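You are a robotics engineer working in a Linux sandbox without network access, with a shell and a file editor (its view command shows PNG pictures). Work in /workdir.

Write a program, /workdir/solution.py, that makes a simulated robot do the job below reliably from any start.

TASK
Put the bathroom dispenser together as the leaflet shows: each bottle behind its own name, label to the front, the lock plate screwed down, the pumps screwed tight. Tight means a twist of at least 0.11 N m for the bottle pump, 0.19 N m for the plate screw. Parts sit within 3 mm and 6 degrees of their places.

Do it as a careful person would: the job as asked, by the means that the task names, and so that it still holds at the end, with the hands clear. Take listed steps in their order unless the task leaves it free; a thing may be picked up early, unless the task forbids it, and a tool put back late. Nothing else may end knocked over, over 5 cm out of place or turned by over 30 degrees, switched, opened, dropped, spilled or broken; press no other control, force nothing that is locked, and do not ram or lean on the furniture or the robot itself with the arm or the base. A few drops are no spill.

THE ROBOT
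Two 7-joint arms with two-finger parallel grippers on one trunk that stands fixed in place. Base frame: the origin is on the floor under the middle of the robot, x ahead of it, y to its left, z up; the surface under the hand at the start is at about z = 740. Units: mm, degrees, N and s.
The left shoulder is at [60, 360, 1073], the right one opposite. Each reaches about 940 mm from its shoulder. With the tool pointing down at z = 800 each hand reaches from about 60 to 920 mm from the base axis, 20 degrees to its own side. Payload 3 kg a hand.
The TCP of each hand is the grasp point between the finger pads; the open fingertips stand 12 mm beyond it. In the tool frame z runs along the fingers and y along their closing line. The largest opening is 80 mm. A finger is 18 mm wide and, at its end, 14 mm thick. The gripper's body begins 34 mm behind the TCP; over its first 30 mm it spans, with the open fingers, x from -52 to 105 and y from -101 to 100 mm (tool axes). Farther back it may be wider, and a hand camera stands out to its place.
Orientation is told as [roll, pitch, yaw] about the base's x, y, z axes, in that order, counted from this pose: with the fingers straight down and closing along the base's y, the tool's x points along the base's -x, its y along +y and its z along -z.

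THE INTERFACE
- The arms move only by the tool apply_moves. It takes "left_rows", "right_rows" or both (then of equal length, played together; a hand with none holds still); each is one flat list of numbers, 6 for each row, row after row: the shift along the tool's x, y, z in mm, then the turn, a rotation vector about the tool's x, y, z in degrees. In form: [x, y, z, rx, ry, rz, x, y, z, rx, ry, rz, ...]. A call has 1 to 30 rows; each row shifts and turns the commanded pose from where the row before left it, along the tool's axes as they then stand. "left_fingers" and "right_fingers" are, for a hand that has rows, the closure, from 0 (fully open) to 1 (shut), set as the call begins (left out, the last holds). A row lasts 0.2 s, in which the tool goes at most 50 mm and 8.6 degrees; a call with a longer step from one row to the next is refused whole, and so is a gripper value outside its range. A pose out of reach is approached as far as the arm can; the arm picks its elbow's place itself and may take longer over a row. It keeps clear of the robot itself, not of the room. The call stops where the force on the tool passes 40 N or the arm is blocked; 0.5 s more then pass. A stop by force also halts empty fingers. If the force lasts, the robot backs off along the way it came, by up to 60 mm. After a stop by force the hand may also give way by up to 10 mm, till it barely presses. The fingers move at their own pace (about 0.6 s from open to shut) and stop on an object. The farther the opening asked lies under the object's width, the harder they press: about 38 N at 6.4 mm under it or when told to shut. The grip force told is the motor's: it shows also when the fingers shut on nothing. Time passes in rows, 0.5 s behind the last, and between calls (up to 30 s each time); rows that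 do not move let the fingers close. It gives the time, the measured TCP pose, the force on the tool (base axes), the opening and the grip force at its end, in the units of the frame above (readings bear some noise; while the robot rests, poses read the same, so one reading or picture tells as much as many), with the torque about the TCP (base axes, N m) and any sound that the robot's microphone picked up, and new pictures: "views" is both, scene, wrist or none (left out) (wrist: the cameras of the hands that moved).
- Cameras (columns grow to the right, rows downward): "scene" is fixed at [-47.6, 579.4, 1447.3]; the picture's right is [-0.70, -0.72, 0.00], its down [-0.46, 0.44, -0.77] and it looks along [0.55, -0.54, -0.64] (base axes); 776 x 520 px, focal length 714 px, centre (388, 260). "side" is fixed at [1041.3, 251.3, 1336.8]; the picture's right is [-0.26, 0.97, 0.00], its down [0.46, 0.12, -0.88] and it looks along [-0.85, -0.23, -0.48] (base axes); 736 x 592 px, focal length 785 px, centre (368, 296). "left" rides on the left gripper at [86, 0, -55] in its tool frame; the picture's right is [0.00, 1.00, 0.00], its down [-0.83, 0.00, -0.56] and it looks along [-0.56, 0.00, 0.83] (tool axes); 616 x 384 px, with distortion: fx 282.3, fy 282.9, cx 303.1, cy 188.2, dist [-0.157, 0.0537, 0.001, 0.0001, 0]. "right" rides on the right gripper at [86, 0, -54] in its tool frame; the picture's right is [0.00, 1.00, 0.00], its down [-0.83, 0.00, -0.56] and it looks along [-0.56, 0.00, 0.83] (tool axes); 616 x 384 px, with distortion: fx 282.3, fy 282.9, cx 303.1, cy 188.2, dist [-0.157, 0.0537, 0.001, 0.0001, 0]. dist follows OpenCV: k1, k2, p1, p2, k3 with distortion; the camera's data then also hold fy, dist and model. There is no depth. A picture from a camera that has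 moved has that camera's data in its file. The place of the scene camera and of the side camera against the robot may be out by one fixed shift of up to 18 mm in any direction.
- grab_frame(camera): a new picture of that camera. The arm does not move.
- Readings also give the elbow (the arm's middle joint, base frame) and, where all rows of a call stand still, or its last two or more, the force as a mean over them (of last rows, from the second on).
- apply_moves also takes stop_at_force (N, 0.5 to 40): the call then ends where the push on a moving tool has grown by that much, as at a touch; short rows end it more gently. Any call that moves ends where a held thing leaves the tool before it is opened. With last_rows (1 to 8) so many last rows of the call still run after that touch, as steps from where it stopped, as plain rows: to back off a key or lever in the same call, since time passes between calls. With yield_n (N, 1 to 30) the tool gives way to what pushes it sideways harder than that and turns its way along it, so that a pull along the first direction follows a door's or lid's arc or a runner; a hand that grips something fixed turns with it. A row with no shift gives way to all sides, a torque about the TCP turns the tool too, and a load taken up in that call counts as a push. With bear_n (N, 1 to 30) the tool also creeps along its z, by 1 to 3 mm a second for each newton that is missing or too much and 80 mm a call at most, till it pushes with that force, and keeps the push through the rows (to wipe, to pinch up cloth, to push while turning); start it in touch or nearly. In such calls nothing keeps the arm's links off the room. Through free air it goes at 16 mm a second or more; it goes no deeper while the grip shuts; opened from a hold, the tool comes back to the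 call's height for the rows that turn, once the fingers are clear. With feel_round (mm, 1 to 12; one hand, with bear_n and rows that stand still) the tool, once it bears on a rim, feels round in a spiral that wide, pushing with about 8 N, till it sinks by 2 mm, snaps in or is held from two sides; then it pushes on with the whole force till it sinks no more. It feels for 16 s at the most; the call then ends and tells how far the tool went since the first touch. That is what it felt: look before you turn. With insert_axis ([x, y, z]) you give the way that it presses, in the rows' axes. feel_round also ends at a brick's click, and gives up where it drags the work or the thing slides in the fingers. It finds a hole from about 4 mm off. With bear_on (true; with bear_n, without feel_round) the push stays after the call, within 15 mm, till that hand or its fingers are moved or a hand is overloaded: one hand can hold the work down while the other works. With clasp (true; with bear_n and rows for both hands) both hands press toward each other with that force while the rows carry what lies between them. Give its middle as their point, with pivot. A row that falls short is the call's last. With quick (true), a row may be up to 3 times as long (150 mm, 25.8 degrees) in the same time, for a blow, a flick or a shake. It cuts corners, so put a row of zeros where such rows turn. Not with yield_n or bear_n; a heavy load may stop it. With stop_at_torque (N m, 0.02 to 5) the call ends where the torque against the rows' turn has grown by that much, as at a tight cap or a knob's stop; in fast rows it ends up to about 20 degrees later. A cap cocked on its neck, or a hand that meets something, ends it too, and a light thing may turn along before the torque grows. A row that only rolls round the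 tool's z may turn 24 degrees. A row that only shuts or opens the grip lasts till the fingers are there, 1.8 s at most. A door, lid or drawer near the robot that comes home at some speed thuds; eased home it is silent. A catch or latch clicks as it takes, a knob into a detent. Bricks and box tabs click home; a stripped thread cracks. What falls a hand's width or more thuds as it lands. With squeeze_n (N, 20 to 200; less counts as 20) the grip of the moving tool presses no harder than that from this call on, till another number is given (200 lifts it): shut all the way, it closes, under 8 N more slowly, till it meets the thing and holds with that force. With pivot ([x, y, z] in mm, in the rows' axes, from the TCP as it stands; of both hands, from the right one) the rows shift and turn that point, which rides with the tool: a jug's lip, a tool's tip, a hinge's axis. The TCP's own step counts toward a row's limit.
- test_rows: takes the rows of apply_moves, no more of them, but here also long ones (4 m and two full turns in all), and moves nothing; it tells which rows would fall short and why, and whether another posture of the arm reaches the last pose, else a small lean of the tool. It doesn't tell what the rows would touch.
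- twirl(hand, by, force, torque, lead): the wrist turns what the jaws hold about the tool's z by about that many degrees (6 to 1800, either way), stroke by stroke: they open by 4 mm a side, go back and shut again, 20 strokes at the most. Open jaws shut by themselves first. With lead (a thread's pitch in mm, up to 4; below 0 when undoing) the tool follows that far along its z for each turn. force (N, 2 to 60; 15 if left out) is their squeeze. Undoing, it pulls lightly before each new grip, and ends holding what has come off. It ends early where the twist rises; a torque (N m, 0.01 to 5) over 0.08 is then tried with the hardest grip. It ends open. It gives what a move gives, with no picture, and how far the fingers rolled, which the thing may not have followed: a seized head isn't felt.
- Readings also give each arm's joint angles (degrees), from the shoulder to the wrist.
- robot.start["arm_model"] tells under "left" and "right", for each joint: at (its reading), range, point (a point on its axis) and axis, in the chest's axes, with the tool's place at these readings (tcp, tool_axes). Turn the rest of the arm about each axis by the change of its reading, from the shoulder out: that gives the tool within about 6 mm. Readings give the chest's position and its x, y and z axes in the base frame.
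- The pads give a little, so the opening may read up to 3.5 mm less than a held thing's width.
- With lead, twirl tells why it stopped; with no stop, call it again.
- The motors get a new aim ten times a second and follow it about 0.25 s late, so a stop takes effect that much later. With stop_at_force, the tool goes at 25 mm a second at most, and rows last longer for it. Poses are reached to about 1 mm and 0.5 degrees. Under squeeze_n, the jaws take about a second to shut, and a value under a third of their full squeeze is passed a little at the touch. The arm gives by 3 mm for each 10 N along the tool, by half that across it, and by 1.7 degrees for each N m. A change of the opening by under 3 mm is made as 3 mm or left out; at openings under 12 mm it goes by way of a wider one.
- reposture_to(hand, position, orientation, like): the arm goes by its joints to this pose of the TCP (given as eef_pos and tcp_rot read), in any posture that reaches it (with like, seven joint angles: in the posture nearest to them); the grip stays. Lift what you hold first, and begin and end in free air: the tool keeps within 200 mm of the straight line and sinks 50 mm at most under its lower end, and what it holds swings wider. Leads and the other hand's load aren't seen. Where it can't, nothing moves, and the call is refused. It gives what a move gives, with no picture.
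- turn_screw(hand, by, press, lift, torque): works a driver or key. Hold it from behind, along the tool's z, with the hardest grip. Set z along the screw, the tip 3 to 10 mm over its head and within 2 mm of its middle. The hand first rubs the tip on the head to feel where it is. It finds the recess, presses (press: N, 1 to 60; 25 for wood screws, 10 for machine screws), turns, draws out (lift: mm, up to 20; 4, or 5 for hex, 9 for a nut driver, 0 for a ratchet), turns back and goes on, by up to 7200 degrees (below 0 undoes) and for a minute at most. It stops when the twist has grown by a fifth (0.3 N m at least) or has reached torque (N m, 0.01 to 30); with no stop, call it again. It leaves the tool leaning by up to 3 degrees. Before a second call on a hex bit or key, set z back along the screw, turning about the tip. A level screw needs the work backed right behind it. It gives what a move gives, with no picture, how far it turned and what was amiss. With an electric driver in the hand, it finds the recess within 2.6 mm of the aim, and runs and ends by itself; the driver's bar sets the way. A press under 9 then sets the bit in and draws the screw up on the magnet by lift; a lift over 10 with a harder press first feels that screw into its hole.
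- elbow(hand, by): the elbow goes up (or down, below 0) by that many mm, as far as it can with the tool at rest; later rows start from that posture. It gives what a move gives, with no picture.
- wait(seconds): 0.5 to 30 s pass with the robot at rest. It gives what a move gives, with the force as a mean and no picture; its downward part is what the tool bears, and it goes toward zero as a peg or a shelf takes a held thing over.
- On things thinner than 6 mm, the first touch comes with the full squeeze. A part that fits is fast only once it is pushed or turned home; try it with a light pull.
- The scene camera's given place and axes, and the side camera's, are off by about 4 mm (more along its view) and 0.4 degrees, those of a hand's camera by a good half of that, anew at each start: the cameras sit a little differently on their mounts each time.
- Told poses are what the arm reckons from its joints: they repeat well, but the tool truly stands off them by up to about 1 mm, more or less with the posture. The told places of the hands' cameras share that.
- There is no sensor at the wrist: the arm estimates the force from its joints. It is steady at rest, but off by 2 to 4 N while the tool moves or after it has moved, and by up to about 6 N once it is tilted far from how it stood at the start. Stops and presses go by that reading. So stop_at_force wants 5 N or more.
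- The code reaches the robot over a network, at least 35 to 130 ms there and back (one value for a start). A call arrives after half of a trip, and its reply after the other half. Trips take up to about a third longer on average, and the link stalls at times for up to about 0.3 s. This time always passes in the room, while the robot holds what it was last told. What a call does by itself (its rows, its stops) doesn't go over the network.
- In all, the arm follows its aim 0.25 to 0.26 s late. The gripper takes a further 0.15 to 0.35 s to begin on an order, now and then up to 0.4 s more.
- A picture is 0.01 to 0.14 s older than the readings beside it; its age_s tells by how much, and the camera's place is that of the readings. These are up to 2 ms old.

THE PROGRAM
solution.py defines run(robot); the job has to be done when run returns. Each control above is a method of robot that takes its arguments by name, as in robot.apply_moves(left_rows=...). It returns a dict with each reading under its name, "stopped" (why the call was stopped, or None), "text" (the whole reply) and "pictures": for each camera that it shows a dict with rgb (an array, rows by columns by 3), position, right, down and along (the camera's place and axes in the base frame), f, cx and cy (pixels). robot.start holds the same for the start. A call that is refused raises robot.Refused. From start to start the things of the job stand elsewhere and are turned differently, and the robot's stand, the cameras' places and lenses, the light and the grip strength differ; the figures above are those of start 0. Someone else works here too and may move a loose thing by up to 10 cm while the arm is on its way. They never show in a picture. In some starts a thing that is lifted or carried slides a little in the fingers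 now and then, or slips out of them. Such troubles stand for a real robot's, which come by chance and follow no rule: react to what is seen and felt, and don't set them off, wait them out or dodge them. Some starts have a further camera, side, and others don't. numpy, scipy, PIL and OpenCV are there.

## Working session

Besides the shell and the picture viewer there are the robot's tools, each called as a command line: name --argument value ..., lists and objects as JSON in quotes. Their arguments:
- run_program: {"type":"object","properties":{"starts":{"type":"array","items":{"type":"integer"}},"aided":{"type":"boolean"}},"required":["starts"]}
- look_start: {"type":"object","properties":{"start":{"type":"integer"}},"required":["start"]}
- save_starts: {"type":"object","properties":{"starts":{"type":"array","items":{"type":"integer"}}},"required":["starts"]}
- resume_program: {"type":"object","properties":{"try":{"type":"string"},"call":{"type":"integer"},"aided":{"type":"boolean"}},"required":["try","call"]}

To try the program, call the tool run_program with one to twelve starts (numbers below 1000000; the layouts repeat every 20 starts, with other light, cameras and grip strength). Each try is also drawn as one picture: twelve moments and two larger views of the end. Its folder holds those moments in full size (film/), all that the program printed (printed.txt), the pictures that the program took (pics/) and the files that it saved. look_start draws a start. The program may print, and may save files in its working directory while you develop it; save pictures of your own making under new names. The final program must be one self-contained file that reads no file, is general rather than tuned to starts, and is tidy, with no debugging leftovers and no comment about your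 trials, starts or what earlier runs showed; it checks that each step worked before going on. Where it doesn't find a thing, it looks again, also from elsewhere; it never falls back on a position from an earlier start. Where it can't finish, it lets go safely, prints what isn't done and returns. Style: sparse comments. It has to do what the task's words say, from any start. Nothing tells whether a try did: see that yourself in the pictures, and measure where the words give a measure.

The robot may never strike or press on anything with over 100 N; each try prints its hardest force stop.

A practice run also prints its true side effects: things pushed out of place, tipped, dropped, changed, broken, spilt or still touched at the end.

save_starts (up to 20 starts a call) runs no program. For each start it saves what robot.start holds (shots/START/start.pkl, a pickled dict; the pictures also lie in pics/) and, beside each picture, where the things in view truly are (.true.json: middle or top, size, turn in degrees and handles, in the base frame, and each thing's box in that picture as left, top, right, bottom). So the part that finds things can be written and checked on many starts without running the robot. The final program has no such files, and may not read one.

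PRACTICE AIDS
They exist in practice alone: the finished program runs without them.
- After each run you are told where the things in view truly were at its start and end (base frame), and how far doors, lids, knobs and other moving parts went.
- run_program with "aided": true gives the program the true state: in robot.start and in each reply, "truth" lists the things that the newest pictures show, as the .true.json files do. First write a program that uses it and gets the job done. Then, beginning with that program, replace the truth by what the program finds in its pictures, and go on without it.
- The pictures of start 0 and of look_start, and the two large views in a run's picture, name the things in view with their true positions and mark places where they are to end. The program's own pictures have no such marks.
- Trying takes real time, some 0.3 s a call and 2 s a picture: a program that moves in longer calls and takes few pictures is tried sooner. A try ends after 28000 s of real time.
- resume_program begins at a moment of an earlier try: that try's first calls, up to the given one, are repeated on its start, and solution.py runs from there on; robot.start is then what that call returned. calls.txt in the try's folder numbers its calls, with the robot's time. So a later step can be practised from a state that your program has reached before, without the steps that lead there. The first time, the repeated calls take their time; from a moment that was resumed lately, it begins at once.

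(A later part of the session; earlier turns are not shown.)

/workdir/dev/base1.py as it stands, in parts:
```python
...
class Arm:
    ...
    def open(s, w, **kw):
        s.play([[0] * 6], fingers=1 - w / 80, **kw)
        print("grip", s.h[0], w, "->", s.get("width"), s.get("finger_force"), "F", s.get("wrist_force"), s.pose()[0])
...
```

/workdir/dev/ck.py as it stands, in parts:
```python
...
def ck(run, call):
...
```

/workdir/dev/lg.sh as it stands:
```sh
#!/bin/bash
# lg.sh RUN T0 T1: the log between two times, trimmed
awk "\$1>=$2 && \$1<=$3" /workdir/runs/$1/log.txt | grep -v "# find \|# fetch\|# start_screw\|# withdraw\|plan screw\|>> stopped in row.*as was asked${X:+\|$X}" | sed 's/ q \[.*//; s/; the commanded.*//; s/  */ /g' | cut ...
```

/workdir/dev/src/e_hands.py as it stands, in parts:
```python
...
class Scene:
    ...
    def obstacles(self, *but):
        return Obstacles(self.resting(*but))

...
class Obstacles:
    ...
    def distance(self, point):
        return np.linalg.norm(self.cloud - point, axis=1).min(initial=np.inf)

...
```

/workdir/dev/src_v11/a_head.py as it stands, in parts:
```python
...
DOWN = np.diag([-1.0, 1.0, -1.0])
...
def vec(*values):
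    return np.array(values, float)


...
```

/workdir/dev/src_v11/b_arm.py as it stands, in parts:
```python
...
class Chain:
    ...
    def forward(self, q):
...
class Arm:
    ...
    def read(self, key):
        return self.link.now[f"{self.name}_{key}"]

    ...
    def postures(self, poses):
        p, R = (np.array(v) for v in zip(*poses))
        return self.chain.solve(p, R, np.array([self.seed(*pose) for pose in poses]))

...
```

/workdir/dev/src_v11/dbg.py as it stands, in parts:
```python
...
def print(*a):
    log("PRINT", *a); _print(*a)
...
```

```bash
cd /workdir; X="settle\| view " W=150 dev/lg.sh 050_start74 120 900 | grep -v "sink -> False\|is_caught\|faces\|# spot\|# hover\|# read_l\|low way" | grep -v "fit .* m0.[0-4]" | grep -v "fit holder\|fit shampoo\|fit shower" | sed 's/d \[.*\] [0-9.]* //' | cut -c1-125 | head -120
```

```text
 126 close_on -> None r [458.1 42.4 853.2] [-0.2, 0.1, -32.6] F [0.5, -0.2, 1.7] Tz 0.14 w 50.0
 133 >> stopped in row 22 (right hand): the held thing left the tool
 133 PRINT Could not seat the lotion bottle: the right arm was stopped: stopped in row 22 (right hand): the held thing left t
 159 ===== seat the lotion bottle call 77
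 159 # seat_bottle lotion bottle call 77
 190 fit lotion bot m0.85 v28,29,30 [ 537.9 -192.4 817.5] yaw -166.8 tilt 105.2 | err -23.1 -5.2 -6.1 tyaw 12 tilt 75
 190 fit lotion bot m0.98 v28,29,30 [ 435.4 -216.7 789. ] yaw 13.3 tilt 74.7 | err 0.3 0.2 0.6 tyaw 12 tilt 75
 203 fit lotion bot m0.89 v31 [ 435.2 -216.9 789. ] yaw 13.2 tilt 74.7 | err 0.2 -0.1 0.6 tyaw 12 tilt 75
 203 # stand_up lotion bottle call 93
 203 plan lotion bottle None 0.1s
 203 # shift lotion bottle call 93
 203 plan lotion bottle None 0.1s
 203 PRINT Could not seat the lotion bottle: no hand can get at the lotion bottle.
 246 ===== seat the lotion bottle call 106
 246 # seat_bottle lotion bottle call 106
 266 fit lotion bot m0.92 v36 [ 435.3 -216.4 789. ] yaw 13.4 tilt 74.7 | err 0.2 0.6 0.6 tyaw 12 tilt 75
 266 # stand_up lotion bottle call 116
 266 plan lotion bottle None 0.1s
 266 # shift lotion bottle call 116
 266 # pick lotion bottle call 116
 302 fit lotion bot m0.92 v37 [ 434.6 -216.4 789. ] yaw 13.3 tilt 74.7 | err -0.5 0.4 0.6 tyaw 12 tilt 75
 304 fit lotion bot m0.91 v38 [ 434.9 -216.6 789. ] yaw 13.3 tilt 74.7 | err -0.2 0.3 0.6 tyaw 12 tilt 75
 309 close_on -> None r [ 529.6 -193.9 819.9] [3.7, 15.3, -176.4] F [0.5, 0.2, 1.5] Tz 0.18 w 52.3
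 310 # set_down right call 125
 320 sink -> True r [407.4 50.2 780.7] [0.1, -0.1, 44.9] F [-1.0, -2.0, 2.2] Tz 0.03 w 52.1
 320 lower -> 2.1 r [407.4 50.2 780.7] [0.1, -0.1, 44.9] F [-1.0, -2.0, 2.2] Tz 0.03 w 52.1
 344 fit lotion bot m0.51 v39,40,41 [393.3 28.6 774.6] yaw 53.7 tilt 90.0 | err 2.9 4.6 -0.4 tyaw -126 tilt 90
 344 fit lotion bot m0.54 v39,40,41 [208.4 135.2 880.9] yaw -160.6 tilt 101.2 | err -283.6 35.4 92.9 tyaw -126 tilt 90
 344 fit lotion bot m0.93 v39,40,41 [469. 132. 774.7] yaw -126.2 tilt 89.9 | err -0.5 -0.1 -0.2 tyaw -126 tilt 90
 357 fit lotion bot m0.94 v42 [469.1 132.1 774.7] yaw -126.1 tilt 89.9 | err -0.4 -0.0 -0.2 tyaw -126 tilt 90
 357 plan lotion bottle ('0.88', 'left', 'yaw -126 z101 lean35 open66') 0.2s
 357 # pick lotion bottle call 141
 364 fit lotion bot m1.00 v43 [469.2 131.4 774.7] yaw -126.3 tilt 89.9 | err -0.4 -0.6 -0.2 tyaw -126 tilt 90
 366 PRINT Could not seat the lotion bottle: the lotion bottle is not where it was.
 385 ===== seat the lotion bottle call 159
 385 # seat_bottle lotion bottle call 159
 422 fit lotion bot m0.54 v51,52,53 [517.5 88. 774.6] yaw -128.5 tilt 90.0 | err 10.9 13.5 -0.4 tyaw -129 tilt 90
 422 fit lotion bot m0.73 v51,52,53 [438.1 -12.1 774.6] yaw 51.6 tilt 90.0 | err 14.7 18.4 -0.4 tyaw -129 tilt 90
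 422 fit lotion bot m0.93 v51,52,53 [505.9 73.4 774.6] yaw -128.5 tilt 90.0 | err -0.8 -1.0 -0.4 tyaw -129 tilt 90
 425 fit lotion bot m0.96 v54 [505.8 73.9 774.6] yaw -128.4 tilt 90.0 | err -0.8 -0.6 -0.4 tyaw -129 tilt 90
 425 # stand_up lotion bottle call 178
 425 plan lotion bottle ('3.79', 'left', 'yaw -128 z101 lean35 open66') 0.2s
 425 # pick lotion bottle call 178
 432 fit lotion bot m1.00 v55 [505.6 73.4 774.6] yaw -128.5 tilt 90.0 | err -1.0 -1.0 -0.4 tyaw -129 tilt 90
 434 fit lotion bot m0.97 v56 [505.8 73.7 774.6] yaw -128.4 tilt 90.0 | err -0.9 -0.8 -0.4 tyaw -129 tilt 90
 442 close_on -> None l [442.5 -5.4 782.2] [-0.1, 35.2, -128.6] F [1.7, -0.2, 1.0] Tz 0.25 w 50.0
 443 # set_down left call 190
 450 >> stopped in row 30 (left hand): the held thing left the tool
 450 PRINT Could not seat the lotion bottle: the left arm was stopped: stopped in row 30 (left hand): the held thing left the
 461 # find_load call 199
 462 fit lotion bot m0.57 v57 [429.7 33.3 924.9] yaw 135.0 tilt 2.6 HELD | err -2.5 6.0 1.8 tyaw 154 tilt 3
 462 fit lotion bot m0.72 v57 [443.4 18.9 919.8] yaw 135.1 tilt 3.1 HELD | err 5.8 -4.5 -3.3 tyaw 154 tilt 3
 462 fit lotion bot m0.76 v57 [443.8 18.3 919.7] yaw 135.1 tilt 3.4 HELD | err 6.0 -4.9 -3.4 tyaw 154 tilt 3
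 471 ===== seat the lotion bottle call 203
 471 # seat_bottle lotion bottle call 203
 484 # stand_up lotion bottle call 210
 484 # put_aside left call 210
 484 # set_down left call 210
 491 sink -> True l [387.7 30.5 786. ] [-0.1, 31.8, -134.9] F [1.6, 0.0, 1.7] Tz 0.16 w 22.5
 491 lower -> 14.4 l [387.7 30.5 786. ] [-0.1, 31.8, -134.9] F [1.6, 0.0, 1.7] Tz 0.16 w 22.5
 509 fit lotion bot m0.53 v62,63,64 [392.5 25.3 774.6] yaw 43.6 tilt 90.0 | err 6.1 5.5 -0.4 tyaw -136 tilt 90
 509 fit lotion bot m0.56 v62,63,64 [470.4 99.6 774.6] yaw -136.3 tilt 90.0 | err -13.0 -12.7 -0.4 tyaw -136 tilt 90
 509 fit lotion bot m0.95 v62,63,64 [483. 111.4 774.6] yaw -136.4 tilt 90.0 | err -0.5 -0.8 -0.4 tyaw -136 tilt 90
 511 fit lotion bot m0.95 v65 [483.3 111.3 774.6] yaw -136.4 tilt 90.0 | err -0.3 -0.8 -0.4 tyaw -136 tilt 90
 511 plan lotion bottle ('2.88', 'left', 'yaw -136 z101 lean35 open66') 0.2s
 511 # pick lotion bottle call 223
 518 fit lotion bot m1.00 v66 [483.1 111.1 774.6] yaw -136.5 tilt 90.0 | err -0.4 -1.0 -0.4 tyaw -136 tilt 90
 520 fit lotion bot m1.00 v67 [482.9 111.2 774.6] yaw -136.4 tilt 90.0 | err -0.6 -1.0 -0.4 tyaw -136 tilt 90
 528 close_on -> None l [410.4 41.4 782.8] [-0.1, 35.0, -136.2] F [0.7, 0.2, 0.0] Tz 0.08 w 50.0
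 529 # set_down left call 235
 538 sink -> True l [438.2 23.8 851.8] [0.0, -54.9, 135.2] F [0.7, 0.5, 2.0] Tz 0.19 w 50.0
 538 lower -> 1.4 l [438.2 23.8 851.8] [0.0, -54.9, 135.2] F [0.7, 0.5, 2.0] Tz 0.19 w 50.0
 545 fit lotion bot m0.99 v68 [432.8 29.2 749.6] yaw 136.1 tilt 0.0 | err -0.2 0.2 -0.4 tyaw 135 tilt 0
 547 plan lotion bottle ('0.11', 'right', 'yaw -134') 0.4s
 555 # pick lotion bottle call 247
 563 fit lotion bot m0.99 v70 [432.9 28.8 749.6] yaw 135.5 tilt 0.0 | err -0.1 -0.2 -0.4 tyaw 135 tilt 0
 565 fit lotion bot m0.98 v71 [432.6 28.9 749.6] yaw 135.4 tilt 0.0 | err -0.4 -0.1 -0.4 tyaw 135 tilt 0
 573 close_on -> None r [432.9 29.1 853.1] [0.0, -0.1, -134.4] F [-0.1, -0.2, 0.7] Tz -0.04 w 50.0
 582 fit lotion bot m0.99 v72 [ 563.6 -220.9 816.1] yaw 0.3 tilt 0.5 HELD | err 0.4 0.7 0.1 tyaw 0 tilt 0
 584 fit lotion bot m0.99 v73 [ 563.3 -219.8 806.3] yaw -0.2 tilt 0.0 HELD | err 0.3 0.2 1.3 tyaw 0 tilt 1
 589 sink -> True r [ 563. -219.7 865.2] [0.0, -0.5, 89.8] F [-1.0, 0.3, 0.8] Tz 0.18 w 50.0
 589 lower -> 1.6 r [ 563. -219.7 865.2] [0.0, -0.5, 89.8] F [-1.0, 0.3, 0.8] Tz 0.18 w 50.0
 597 fit lotion bot m0.80 v74 [ 563.2 -220.1 761.6] yaw 1.1 tilt 0.0 | err 0.2 -0.1 -0.4 tyaw 0 tilt 0
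 597 ===== seat the shampoo bottle call 271
 597 # seat_bottle shampoo bottle call 271
 613 plan shampoo bottle ('0.30', 'left', 'yaw -90') 0.4s
 613 # pick shampoo bottle call 279
 626 close_on -> None l [402.7 149.3 853.2] [-0.1, -0.2, -89.6] F [0.0, -0.4, 0.0] Tz -0.03 w 50.2
 644 sink -> True l [562.3 -79.9 865.1] [-0.1, -1.0, -90.1] F [0.3, -0.3, 0.9] Tz 0.04 w 50.0
 644 lower -> 0.8 l [562.3 -79.9 865.1] [-0.1, -1.0, -90.1] F [0.3, -0.3, 0.9] Tz 0.04 w 50.0
 650 ===== take the lock plate call 305
 650 # take_plate call 305
 660 fit lock plate m0.50 v83 [ 456.6 -209.7 761.6] yaw -4.1 tilt 0.0 | err -1.4 -16.7 3.1 tyaw -5 tilt 4
 660 fit lock plate m0.79 v83 [ 457.7 -193.4 761.6] yaw -4.1 tilt 0.0 | err -0.3 -0.4 3.1 tyaw -5 tilt 4
 660 plan lock plate None 0.3s
 660 # shift lock plate call 309
 660 # pick lock plate call 309
 666 fit lock plate m0.70 v84 [ 458. -193.7 761.6] yaw -4.7 tilt 0.0 | err 0.0 -0.7 3.1 tyaw -5 tilt 4
 666 fit lock plate m0.83 v84 [ 452.4 -263.4 761.6] yaw -4.6 tilt 0.0 | err -5.6 -70.4 3.1 tyaw -5 tilt 4
 668 >> stopped in row 4 (right hand): the force on the tool passed its limit at 40 N (the readings are from after the stop);
 668 PRINT Could not take the lock plate: the right arm was stopped: stopped in row 4 (right hand): the force on the tool pas
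 685 ===== take the lock plate call 326
 685 # take_plate call 326
 689 fit lock plate m0.58 v86 [ 452.2 -263.1 761.6] yaw -4.3 tilt 0.0 | err -5.8 -70.1 3.1 tyaw -5 tilt 4
 689 fit lock plate m0.87 v86 [ 457.3 -193.6 761.6] yaw -4.1 tilt 0.0 | err -0.7 -0.6 3.1 tyaw -5 tilt 4
 689 plan lock plate None 0.4s
 689 # shift lock plate call 328
 693 # pick lock plate call 329
 700 fit lock plate m0.79 v87 [ 457.8 -190.9 761.6] yaw -4.4 tilt 0.0 | err -0.2 2.1 3.1 tyaw -5 tilt 4
 702 fit lock plate m0.59 v88 [ 457.5 -188.1 761.6] yaw -4.1 tilt 0.0 | err -0.5 4.9 3.1 tyaw -5 tilt 4
 702 fit lock plate m0.62 v88 [ 461.8 -118.2 761.6] yaw -3.7 tilt 0.0 | err 3.8 74.8 3.1 tyaw -5 tilt 4
 711 PRINT Could not take the lock plate: the lock plate was not gripped well.
 736 ===== take the lock plate call 355
 736 # take_plate call 355
 740 fit lock plate m0.75 v90 [ 457.6 -193.1 761.6] yaw -4.1 tilt 0.0 | err -0.4 -0.1 3.1 tyaw -5 tilt 4
 740 plan lock plate None 0.4s
 740 # shift lock plate call 357
 740 # pick lock plate call 357
 748 fit lock plate m0.67 v91 [ 457.9 -193.5 761.6] yaw -4.4 tilt 0.0 | err -0.1 -0.5 3.1 tyaw -5 tilt 4
 748 fit lock plate m0.83 v91 [ 452.4 -263.3 761.6] yaw -4.6 tilt 0.0 | err -5.6 -70.3 3.1 tyaw -5 tilt 4
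```

```bash
cd /workdir; X="settle\| view " W=130 dev/lg.sh 050_start60 625 690 | head -24;  X="settle" W=150 dev/lg.sh 050_start75 765 800 | grep -v "sink -> F"; X="settle" W=170 dev/lg.sh 050_start76 872 925 | grep -v "sink -> F"
```

```text
 631 shut l [510.8 172.1 891.9] [0.0, -0.3, 25.5] F [0.8, 0.9, 0.3] Tz -0.01 w 7.8
 634 rolled l [509.6 171.7 891.4] [0.0, 0.0, -160.8] F [-3.6, 1.6, 4.4] Tz 0.02 w 7.8
 640 shut l [510.8 172.1 891.1] [-0.1, 0.0, 25.8] F [0.6, 0.7, -0.1] Tz 0.0 w 8.2
 643 rolled l [510. 171.6 890.3] [0.3, -0.1, -161.0] F [-1.6, 2.8, 4.2] Tz -0.06 w 8.2
 647 >> stopped in row 9 (left hand): the force on the tool passed its limit at 40 N (the readings are from after the stop)
 650 shut l [510.6 172. 890. ] [-0.1, -0.3, 25.8] F [0.3, 1.1, 0.8] Tz 0.13 w 7.8
 653 rolled l [510.3 171.9 889.8] [0.0, 0.2, -161.1] F [-0.9, 0.8, 3.2] Tz -0.19 w 7.8
 656 >> stopped in row 8 (left hand): the force on the tool passed its limit at 40 N (the readings are from after the stop)
 660 shut l [510.8 172. 889.9] [0.0, -0.3, 25.6] F [1.2, 0.3, 1.4] Tz 0.05 w 8.2
 663 rolled l [509.8 171.6 890. ] [0.0, 0.2, -161.1] F [-4.3, 1.2, 8.1] Tz 0.01 w 8.2
 666 >> stopped in row 3 (left hand): the force on the tool passed its limit at 40 N (the readings are from after the stop)
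 672 fit lock plate m0.92 v73 [512.3 48.6 872.1] yaw 0.4 tilt 0.0 d [ 1.3 -1.4 0. ] 0.0 | err 0.3 -0.4 -0.4 tyaw 0 tilt 0
 677 sink -> True l [512.1 171.2 893.7] [0.1, 0.1, 25.6] F [0.9, 0.4, 1.4] Tz 0.2 w 0.0
 677 proud -0.22512334697171354 | err 2.0 -1.5 4.0 tyaw -82 tilt 0
 679 ===== turn in the right screw call 431
 679 # run_down call 431
 689 fit lock plate m0.91 v74 [512. 49.7 872.1] yaw 0.2 tilt 0.0 d [-0.4 1.1 0. ] 0.2 | err -0.0 0.7 -0.4 tyaw 0 tilt 0
 769 view 76 right [ 562.4 -121.2 907.1] [0.1, -0.1, 163.5]
 769 fit lock plate m1.00 v76 [561.3 1. 872.6] yaw -0.0 tilt 0.0 d [-1.1 -0.4 0. ] 0.6 | err 0.3 -0.0 0.1 tyaw 0 tilt 0
 774 sink -> True r [ 561.1 -121.3 894.4] [0.1, -0.1, 163.5] F [1.2, 2.0, 1.4] Tz -0.01 w 0.0
 774 proud 0.022498105314753047 | err -2.2 0.4 2.7 tyaw -141 tilt 0
 777 ===== tighten the right screw call 491
 777 # tighten_screw call 491
 777 # take_driver screw call 491
 777 rooms [np.float64(46.94283206984099), np.float64(47.33829567124799)]
 780 view 77 right [391.8 -34.2 930.6] [0.0, -0.1, 149.8]
 780 fit screwdrive m0.80 v77 [377.7 43.3 767.4] yaw -90.0 tilt 92.8 d [-0.4 1.2 0. ] 0.3 | err -0.3 1.4 -2.6 tyaw 0 tilt 0
 780 # pick screwdriver call 493
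 784 view 78 right [378.2 -48.8 933.2] [0.0, -23.2, 89.9]
 784 fit screwdrive m0.76 v78 [379.6 43.3 767.4] yaw -90.6 tilt 92.8 d [1.9 0. 0. ] 0.5 | err 0.6 1.4 -2.6 tyaw 0 tilt 0
 786 view 79 right [378.4 -48.9 806.4] [0.2, -22.6, 89.4]
 786 fit screwdrive m0.82 v79 [378.8 42.4 767.4] yaw -90.2 tilt 92.8 d [-0.8 -0.9 0. ] 0.4 | err 0.5 0.5 -2.6 tyaw 0 tilt 0
 789 >> the right wrist leant on something, up to 27 N
 789 >> stopped in row 7 (right hand): the arm was blocked (hand on something outside)
 789 sink -> True r [378.3 -49.4 782.8] [0.1, -22.9, 89.8] F [-0.8, -2.3, 1.2] Tz 0.14 w 50.0
 789 PRINT Could not tighten the right screw: the fingers met something on their way to the screwdriver.
 874 # hover call 549
 874 low way [421.7 31.5 858.9] [378.1 -98. 833.8] [378.1 -98. 833.8] [378.1 -98. 833.8] 23
 879 view 91 right [379.2 -97.9 792.6] [0.0, -23.1, 89.9]
 879 fit screwdrive m0.77 v91 [379.3 -11.9 794.5] yaw -90.1 tilt 92.6 d [-0.1 -5.2 1.7] 0.5 HELD | err 0.1 -3.8 -2.1 tyaw 1 tilt 5
 883 view 92 right [378. -93.2 778.8] [0.0, -23.8, 90.0]
 883 fit screwdrive m0.76 v92 [377.8 -7.7 782.1] yaw -90.0 tilt 93.4 d [-0.1 -0.5 0.3] 0.1 HELD | err -0.2 -4.5 -2.0 tyaw 1 tilt 5
 887 sink -> True r [378.1 -92.4 765.8] [0.0, -23.1, 89.9] F [0.3, 0.7, -0.3] Tz 0.1 w 25.9
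 887 lower -> 1.6 r [378.1 -92.4 765.8] [0.0, -23.1, 89.9] F [0.3, 0.7, -0.3] Tz 0.1 w 25.9
 893 >> right hand out of reach, approached as far as the arm can: row 1 (row 1: joint 6, 7 at its end (1 is at the shoulder); short by 3.
 893 PRINT Could not put the screwdriver back: the right arm was stopped: out of reach.
 897 >> right hand out of reach, approached as far as the arm can: row 2 (row 2: joint 6, 7 at its end (1 is at the shoulder); short by 8.
 897 >> right hand out of reach, approached as far as the arm can: row 1 (row 1: joint 6, 7 at its end (1 is at the shoulder); short by 8.
 913 view 93 right [488.9 -97.2 964.5] [0.3, -14.1, 29.7]
 913 fit holder m0.98 v93 [562.8 -49.3 749.7] yaw 0.2 tilt 0.0 d [-0.7 1.1 0. ] 0.2 | err 0.8 -0.3 1.7 tyaw 0 tilt 0
 913 ===== put the screwdriver back call 575
 913 # return_driver call 575
 915 view 94 right [407. -58.9 932.2] [0.1, 17.9, 30.2]
 915 fit screwdrive m0.77 v94 [379.5 -1.7 768.1] yaw -89.9 tilt 92.7 d [1.4 5.2 0. ] 0.2 | err 0.7 0.4 -1.8 tyaw 1 tilt 0
 915 # pick screwdriver call 577
 919 view 95 right [379.8 -94.1 930.3] [0.1, -2.7, 90.2]
 919 fit screwdrive m0.83 v95 [379.6 -1.8 768.1] yaw -90.2 tilt 92.7 d [ 0.1 -0. 0. ] 0.3 | err 0.3 0.4 -1.8 tyaw 1 tilt 0
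 921 view 96 right [380.4 -93.7 806.5] [0.0, -2.7, 89.8]
 921 fit screwdrive m0.77 v96 [379.3 -2.5 768.1] yaw -89.8 tilt 92.7 d [-0.3 -0.8 0. ] 0.4 | err 0.6 -0.4 -1.8 tyaw 1 tilt 0
```

```bash
cd /workdir; python3 - <<'E'
from PIL import Image
a=[Image.open(f'runs/{r}/v{n:03d}.png') for r,n in (('050_start37',105),('050_start37',111),('050_start60',90),('050_start60',88))]
W=Image.new('RGB',(1232,768))
for i,im in enumerate(a): W.paste(im,(616*(i%2),384*(i//2)))
W.save('viz/m1.png')
E
X="settle" W=150 dev/lg.sh 050_start37 746 773; cat dev/ck.py
```

```text
 746 view 105 left [555.1 102.8 929.3] [-0.1, -0.2, 59.6]
 746 area screw m0.94 v105 [568.9 126.7 754.6] yaw 53 tilt 78 | err 0.2 0.5 -0.0 tyaw 60 tilt 78
 746 # drag screw call 446
 759 sink -> False l [564.8 127.8 765.3] [-0.1, 42.3, 105.3] F [-0.4, 1.0, 1.0] Tz 0.19 w 26.3
 765 sink -> False l [538. 191.2 767.9] [-0.2, 42.4, 104.9] F [-0.5, -0.1, 1.6] Tz 0.19 w 0.0
 773 view 106 left [521. 175.7 929.9] [0.1, 0.0, 30.2]
 773 area screw m0.00 v106 [549.3 183.4 754.6] yaw 68 tilt 78 | err -19.6 67.1 -1.0 tyaw -177 tilt 78
 773 area screw m0.00 v106 [549.3 183.4 754.6] yaw 68 tilt 78 | err -19.6 67.1 -1.0 tyaw -177 tilt 78
# loads a checkpoint offline: job = ck('049_start37', 594)
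exec(open('/workdir/dev/lab.py').read())
import io, json
def log(*a): pass
def st(*a): pass
def vs_truth(t): return ''
def ck(run, call):
    start = pickle.load(open('/workdir/shots/0/start.pkl', 'rb'))
    class Rb: pass
    d = {k: v for k, v in globals().items() if isinstance(v, (type, Model))}; d.update({"B" + k: v for k, v in BOTTLES.items()}); d.update(robot=Rb(), now=dict(start))
    class U(pickle.Unpickler):
        def persistent_load(self, k): return d[k]
        def find_class(self, m, n): return globals()[n] if n in globals() and m not in ('collections', 'builtins') and not m.startswith('numpy') else super().find_class(m, n)
    job = U(open(f'{rundir(run)}/state{call:03d}.pkl', 'rb')).load()[0]
    for h in job.hands:
        p, R = h.aim; h.link.now.update({h.name + '_eef_pos': p, h.name + '_tcp_rot': Rotation.from_matrix(R @ DOWN).as_euler('xyz', degrees=True), h.name + '_joint angles': h.seed(p, R)})
    return job
def describe(thing, g):
    p, R = grip_on(thing, g); s = "at %s yaw %.0f" % (p.round(), swing_twist(R)[1])
    s += " z%.0f lean%.0f open%.0f cost%.1f" % (g.pose[0][2], np.degrees(np.arccos(-R[2, 2])), g.opening, g.cost)
    if g.start: s += " skew%.0f off%.0f" % (norm(rotvec_of(g.start[1] @ g.pose[1].T)), norm(g.start[0] - g.pose[0]))
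    return s
```

View /workdir/viz/m1.png

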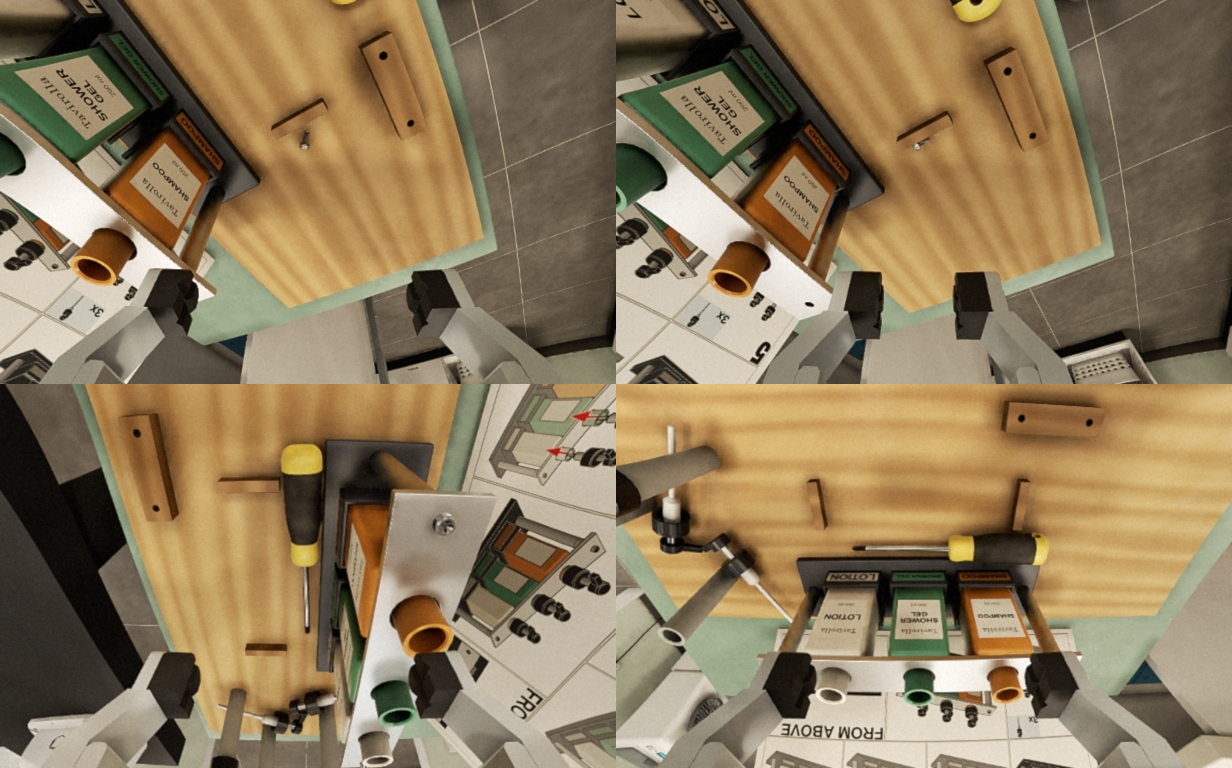

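```bash
cd /workdir; grep " view 7[6-9] \| view 8[0-3] " runs/050_start75/log.txt; grep " view 8[89] \| view 9[0-6] " runs/050_start76/log.txt; grep -h "leant" runs/04*/log.txt runs/050*/log.txt | wc -l; grep -l "leant" runs/04*/log.txt runs/050*/log.txt; grep -h -A6 "# drag" runs/04[4-9]*/log.txt runs/050*/log.txt | grep "sink" | cut -c1-130; python3 - <<'E'
exec(open('/workdir/dev/ck.py').read())
job=ck('050_start75',491); h=job.right
print(np.degrees(h.chain.low).round(),np.degrees(h.chain.high).round())
pose=(vec(378.3,-49.4,782.8),Rotation.from_euler('xyz',[0.1,-22.9,89.8],degrees=True).as_matrix()@DOWN)
q,room,kn=h.postures([pose]); print(q.round(),room,kn.round(),job.scene.obstacles().distance(kn[0]))
print(h.chain.forward(np.radians(q))[2].round())
E
```

```text
 769  view 76 right [ 562.4 -121.2  907.1] [0.1, -0.1, 163.5] q [-48  63  83 120 -69  72 -96] elb [ 313 -517 1207]
 780  view 77 right [391.8 -34.2 930.6] [0.0, -0.1, 149.8] q [-45  56  93 138 -64  67 -62] elb [ 301 -487 1252]
 784  view 78 right [378.2 -48.8 933.2] [0.0, -23.2, 89.9] q [-62  57  91 151 -69  39  -7] elb [ 258 -554 1245]
 786  view 79 right [378.4 -48.9 806.4] [0.2, -22.6, 89.4] q [-45  59  65 145 -92  28   5] elb [ 317 -512 1205]
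 810  view 80 right [503.1  -3.6 932.5] [0.0, -13.9, 0.2] q [ 31  11   9 130 -21  30  57] elb [ 174 -277 1367]
 812  view 81 right [407.8 -43.6 932.9] [0.2, 18.2, -29.6] q [ 24   3  13 137  22  50  52] elb [ 139 -303 1385]
 821  view 82 left [378.5 -48.6 932.5] [-0.2, 22.9, -90.1] q [  1  29  60 115 -36  76 -10] elb [ 248  284 1329]
 823  view 83 left [378.3 -49.5 806.5] [-0.2, 22.9, -90.1] q [ 10  43  49 115 -48  67  -2] elb [ 301  256 1267]
 831  view 88 left [ 563.1   61.5 1064.6] [0.9, -0.2, 18.4] q [ 16   7  15 110  -3  63  51] elb [ 168  306 1377]
 858  view 89 right [384.5 -45.1 937.1] [-0.4, -39.6, 65.0] q [  -5  -10   55  152  110   17 -118] elb [  58 -292 1392]
 863  view 90 right [406.9  -2.3 883.7] [0.1, -39.7, 64.6] q [   5   14   43  135  139    5 -159] elb [ 192 -291 1364]
 879  view 91 right [379.2 -97.9 792.6] [0.0, -23.1, 89.9] q [ -24   44   66  139  105  -20 -169] elb [ 314 -391 1275]
 883  view 92 right [378.  -93.2 778.8] [0.0, -23.8, 90.0] q [ -18   41   60  140  101  -14 -163] elb [ 307 -367 1287]
 913  view 93 right [488.9 -97.2 964.5] [0.3, -14.1, 29.7] q [ -1  -4  33 145   4  24  -1] elb [ 108 -316 1393]
 915  view 94 right [407.  -58.9 932.2] [0.1, 17.9, 30.2] q [  4   7  37 131  -1  61  11] elb [ 163 -304 1378]
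 919  view 95 right [379.8 -94.1 930.3] [0.1, -2.7, 90.2] q [  3 -11  37 153  16  35 -63] elb [  59 -310 1396]
 921  view 96 right [380.4 -93.7 806.5] [0.0, -2.7, 89.8] q [  6  15  28 153 -20  13 -36] elb [ 206 -305 1360]
68
runs/047_start60/log.txt
runs/050_start75/log.txt
 515   sink -> False l [358.8 183.7 761.9] [-0.1, -0.3, -45.3] F [-0.9, 0.7, 0.5] Tz 0.06 w 25.8
 520   sink -> False l [376.5 250.8 763.8] [-0.1, -0.3, -45.3] F [-0.6, -1.5, -1.1] Tz 0.09 w 8.1
 656   sink -> False l [432.5  95.7 763.1] [-0.2, -0.1, -59.8] F [-1.0, -1.9, 0.5] Tz 0.09 w 25.5
 661   sink -> False l [432.3 165.6 764.1] [-0.1, -0.1, -59.9] F [-0.7, -1.4, -0.9] Tz 0.13 w 7.8
 702   sink -> False l [432.5 164.6 762.9] [0.0, 0.1, 0.1] F [-1.4, -0.4, 1.6] Tz 0.14 w 24.8
 705   sink -> False l [455.4 174.5 763.2] [0.1, 0.2, 0.1] F [-2.6, -0.7, 0.5] Tz 0.15 w 8.1
 759   sink -> False l [564.8 127.8 765.3] [-0.1, 42.3, 105.3] F [-0.4, 1.0, 1.0] Tz 0.19 w 26.3
 765   sink -> False l [538.  191.2 767.9] [-0.2, 42.4, 104.9] F [-0.5, -0.1, 1.6] Tz 0.19 w 0.0
 830   sink -> True l [564.6 117.4 773.8] [0.3, 41.8, 104.9] F [-0.1, 1.9, 0.7] Tz 0.14 w 25.0
 834   sink -> False l [563.6 160.8 775.5] [-0.3, 42.2, 105.1] F [0.9, 1.8, 2.0] Tz 0.27 w 0.0
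 900   sink -> True l [563.9 116.5 774.8] [0.7, 42.1, 105.6] F [1.1, 3.3, 2.8] Tz 0.01 w 25.0
 904   sink -> False l [564.1 162.5 775.9] [-0.5, 41.9, 104.9] F [-2.0, 0.4, 3.6] Tz 0.29 w 0.0
 971   sink -> True l [564.4 115.8 775.4] [0.0, 41.9, 104.9] F [-0.3, 3.3, 1.0] Tz 0.34 w 25.7
 975   sink -> False l [563.6 160.6 775.8] [0.1, 42.4, 105.0] F [-1.6, 1.3, 2.1] Tz 0.29 w 0.0
1043   sink -> True l [564.2 115.6 775.2] [0.4, 42.1, 105.1] F [-0.2, 2.7, 1.3] Tz 0.11 w 25.0
1047   sink -> False l [563.3 161.  775.9] [-0.3, 42.3, 105.0] F [0.4, 1.7, 3.0] Tz 0.1 w 0.0
1111   sink -> True l [564.3 116.9 773.6] [0.2, 41.8, 104.9] F [-1.3, 1.8, 1.2] Tz 0.24 w 25.0
1115   sink -> False l [564.1 160.6 773.5] [-0.2, 42.2, 105.2] F [1.4, 2.8, 0.9] Tz 0.0 w 0.1
1178   sink -> True l [567.7 116.1 775.1] [-0.1, 42.1, 104.9] F [-0.2, 4.2, 4.0] Tz 0.11 w 25.0
1182   sink -> False l [567.4 161.4 775.8] [-0.1, 42.1, 104.8] F [0.1, 2.1, 1.1] Tz 0.15 w 0.0
 482   sink -> False l [359.1 183.1 763. ] [0.0, 0.3, 135.0] F [1.7, 4.0, 1.2] Tz 0.11 w 26.4
 487   sink -> False l [376.8 224.7 763.7] [0.0, 0.3, 135.0] F [0.1, 1.6, 1.0] Tz 0.19 w 8.2
[-164.  -99. -164.    6. -164.  -33. -209.] [164.  99. 164. 174. 164. 179. 119.]
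[[  11.   26.   37.  143.   83.    1. -130.]] [31.18] [[311. -78. 995.]] 175.0339594046363
[[[  60. -360. 1073.]
  [  60. -360. 1073.]
  [ 194. -334. 1358.]
  [ 243. -274. 1329.]
  [ 311.  -78.  995.]
  [ 311.  -78.  995.]
  [ 378.  -88.  875.]]]
```

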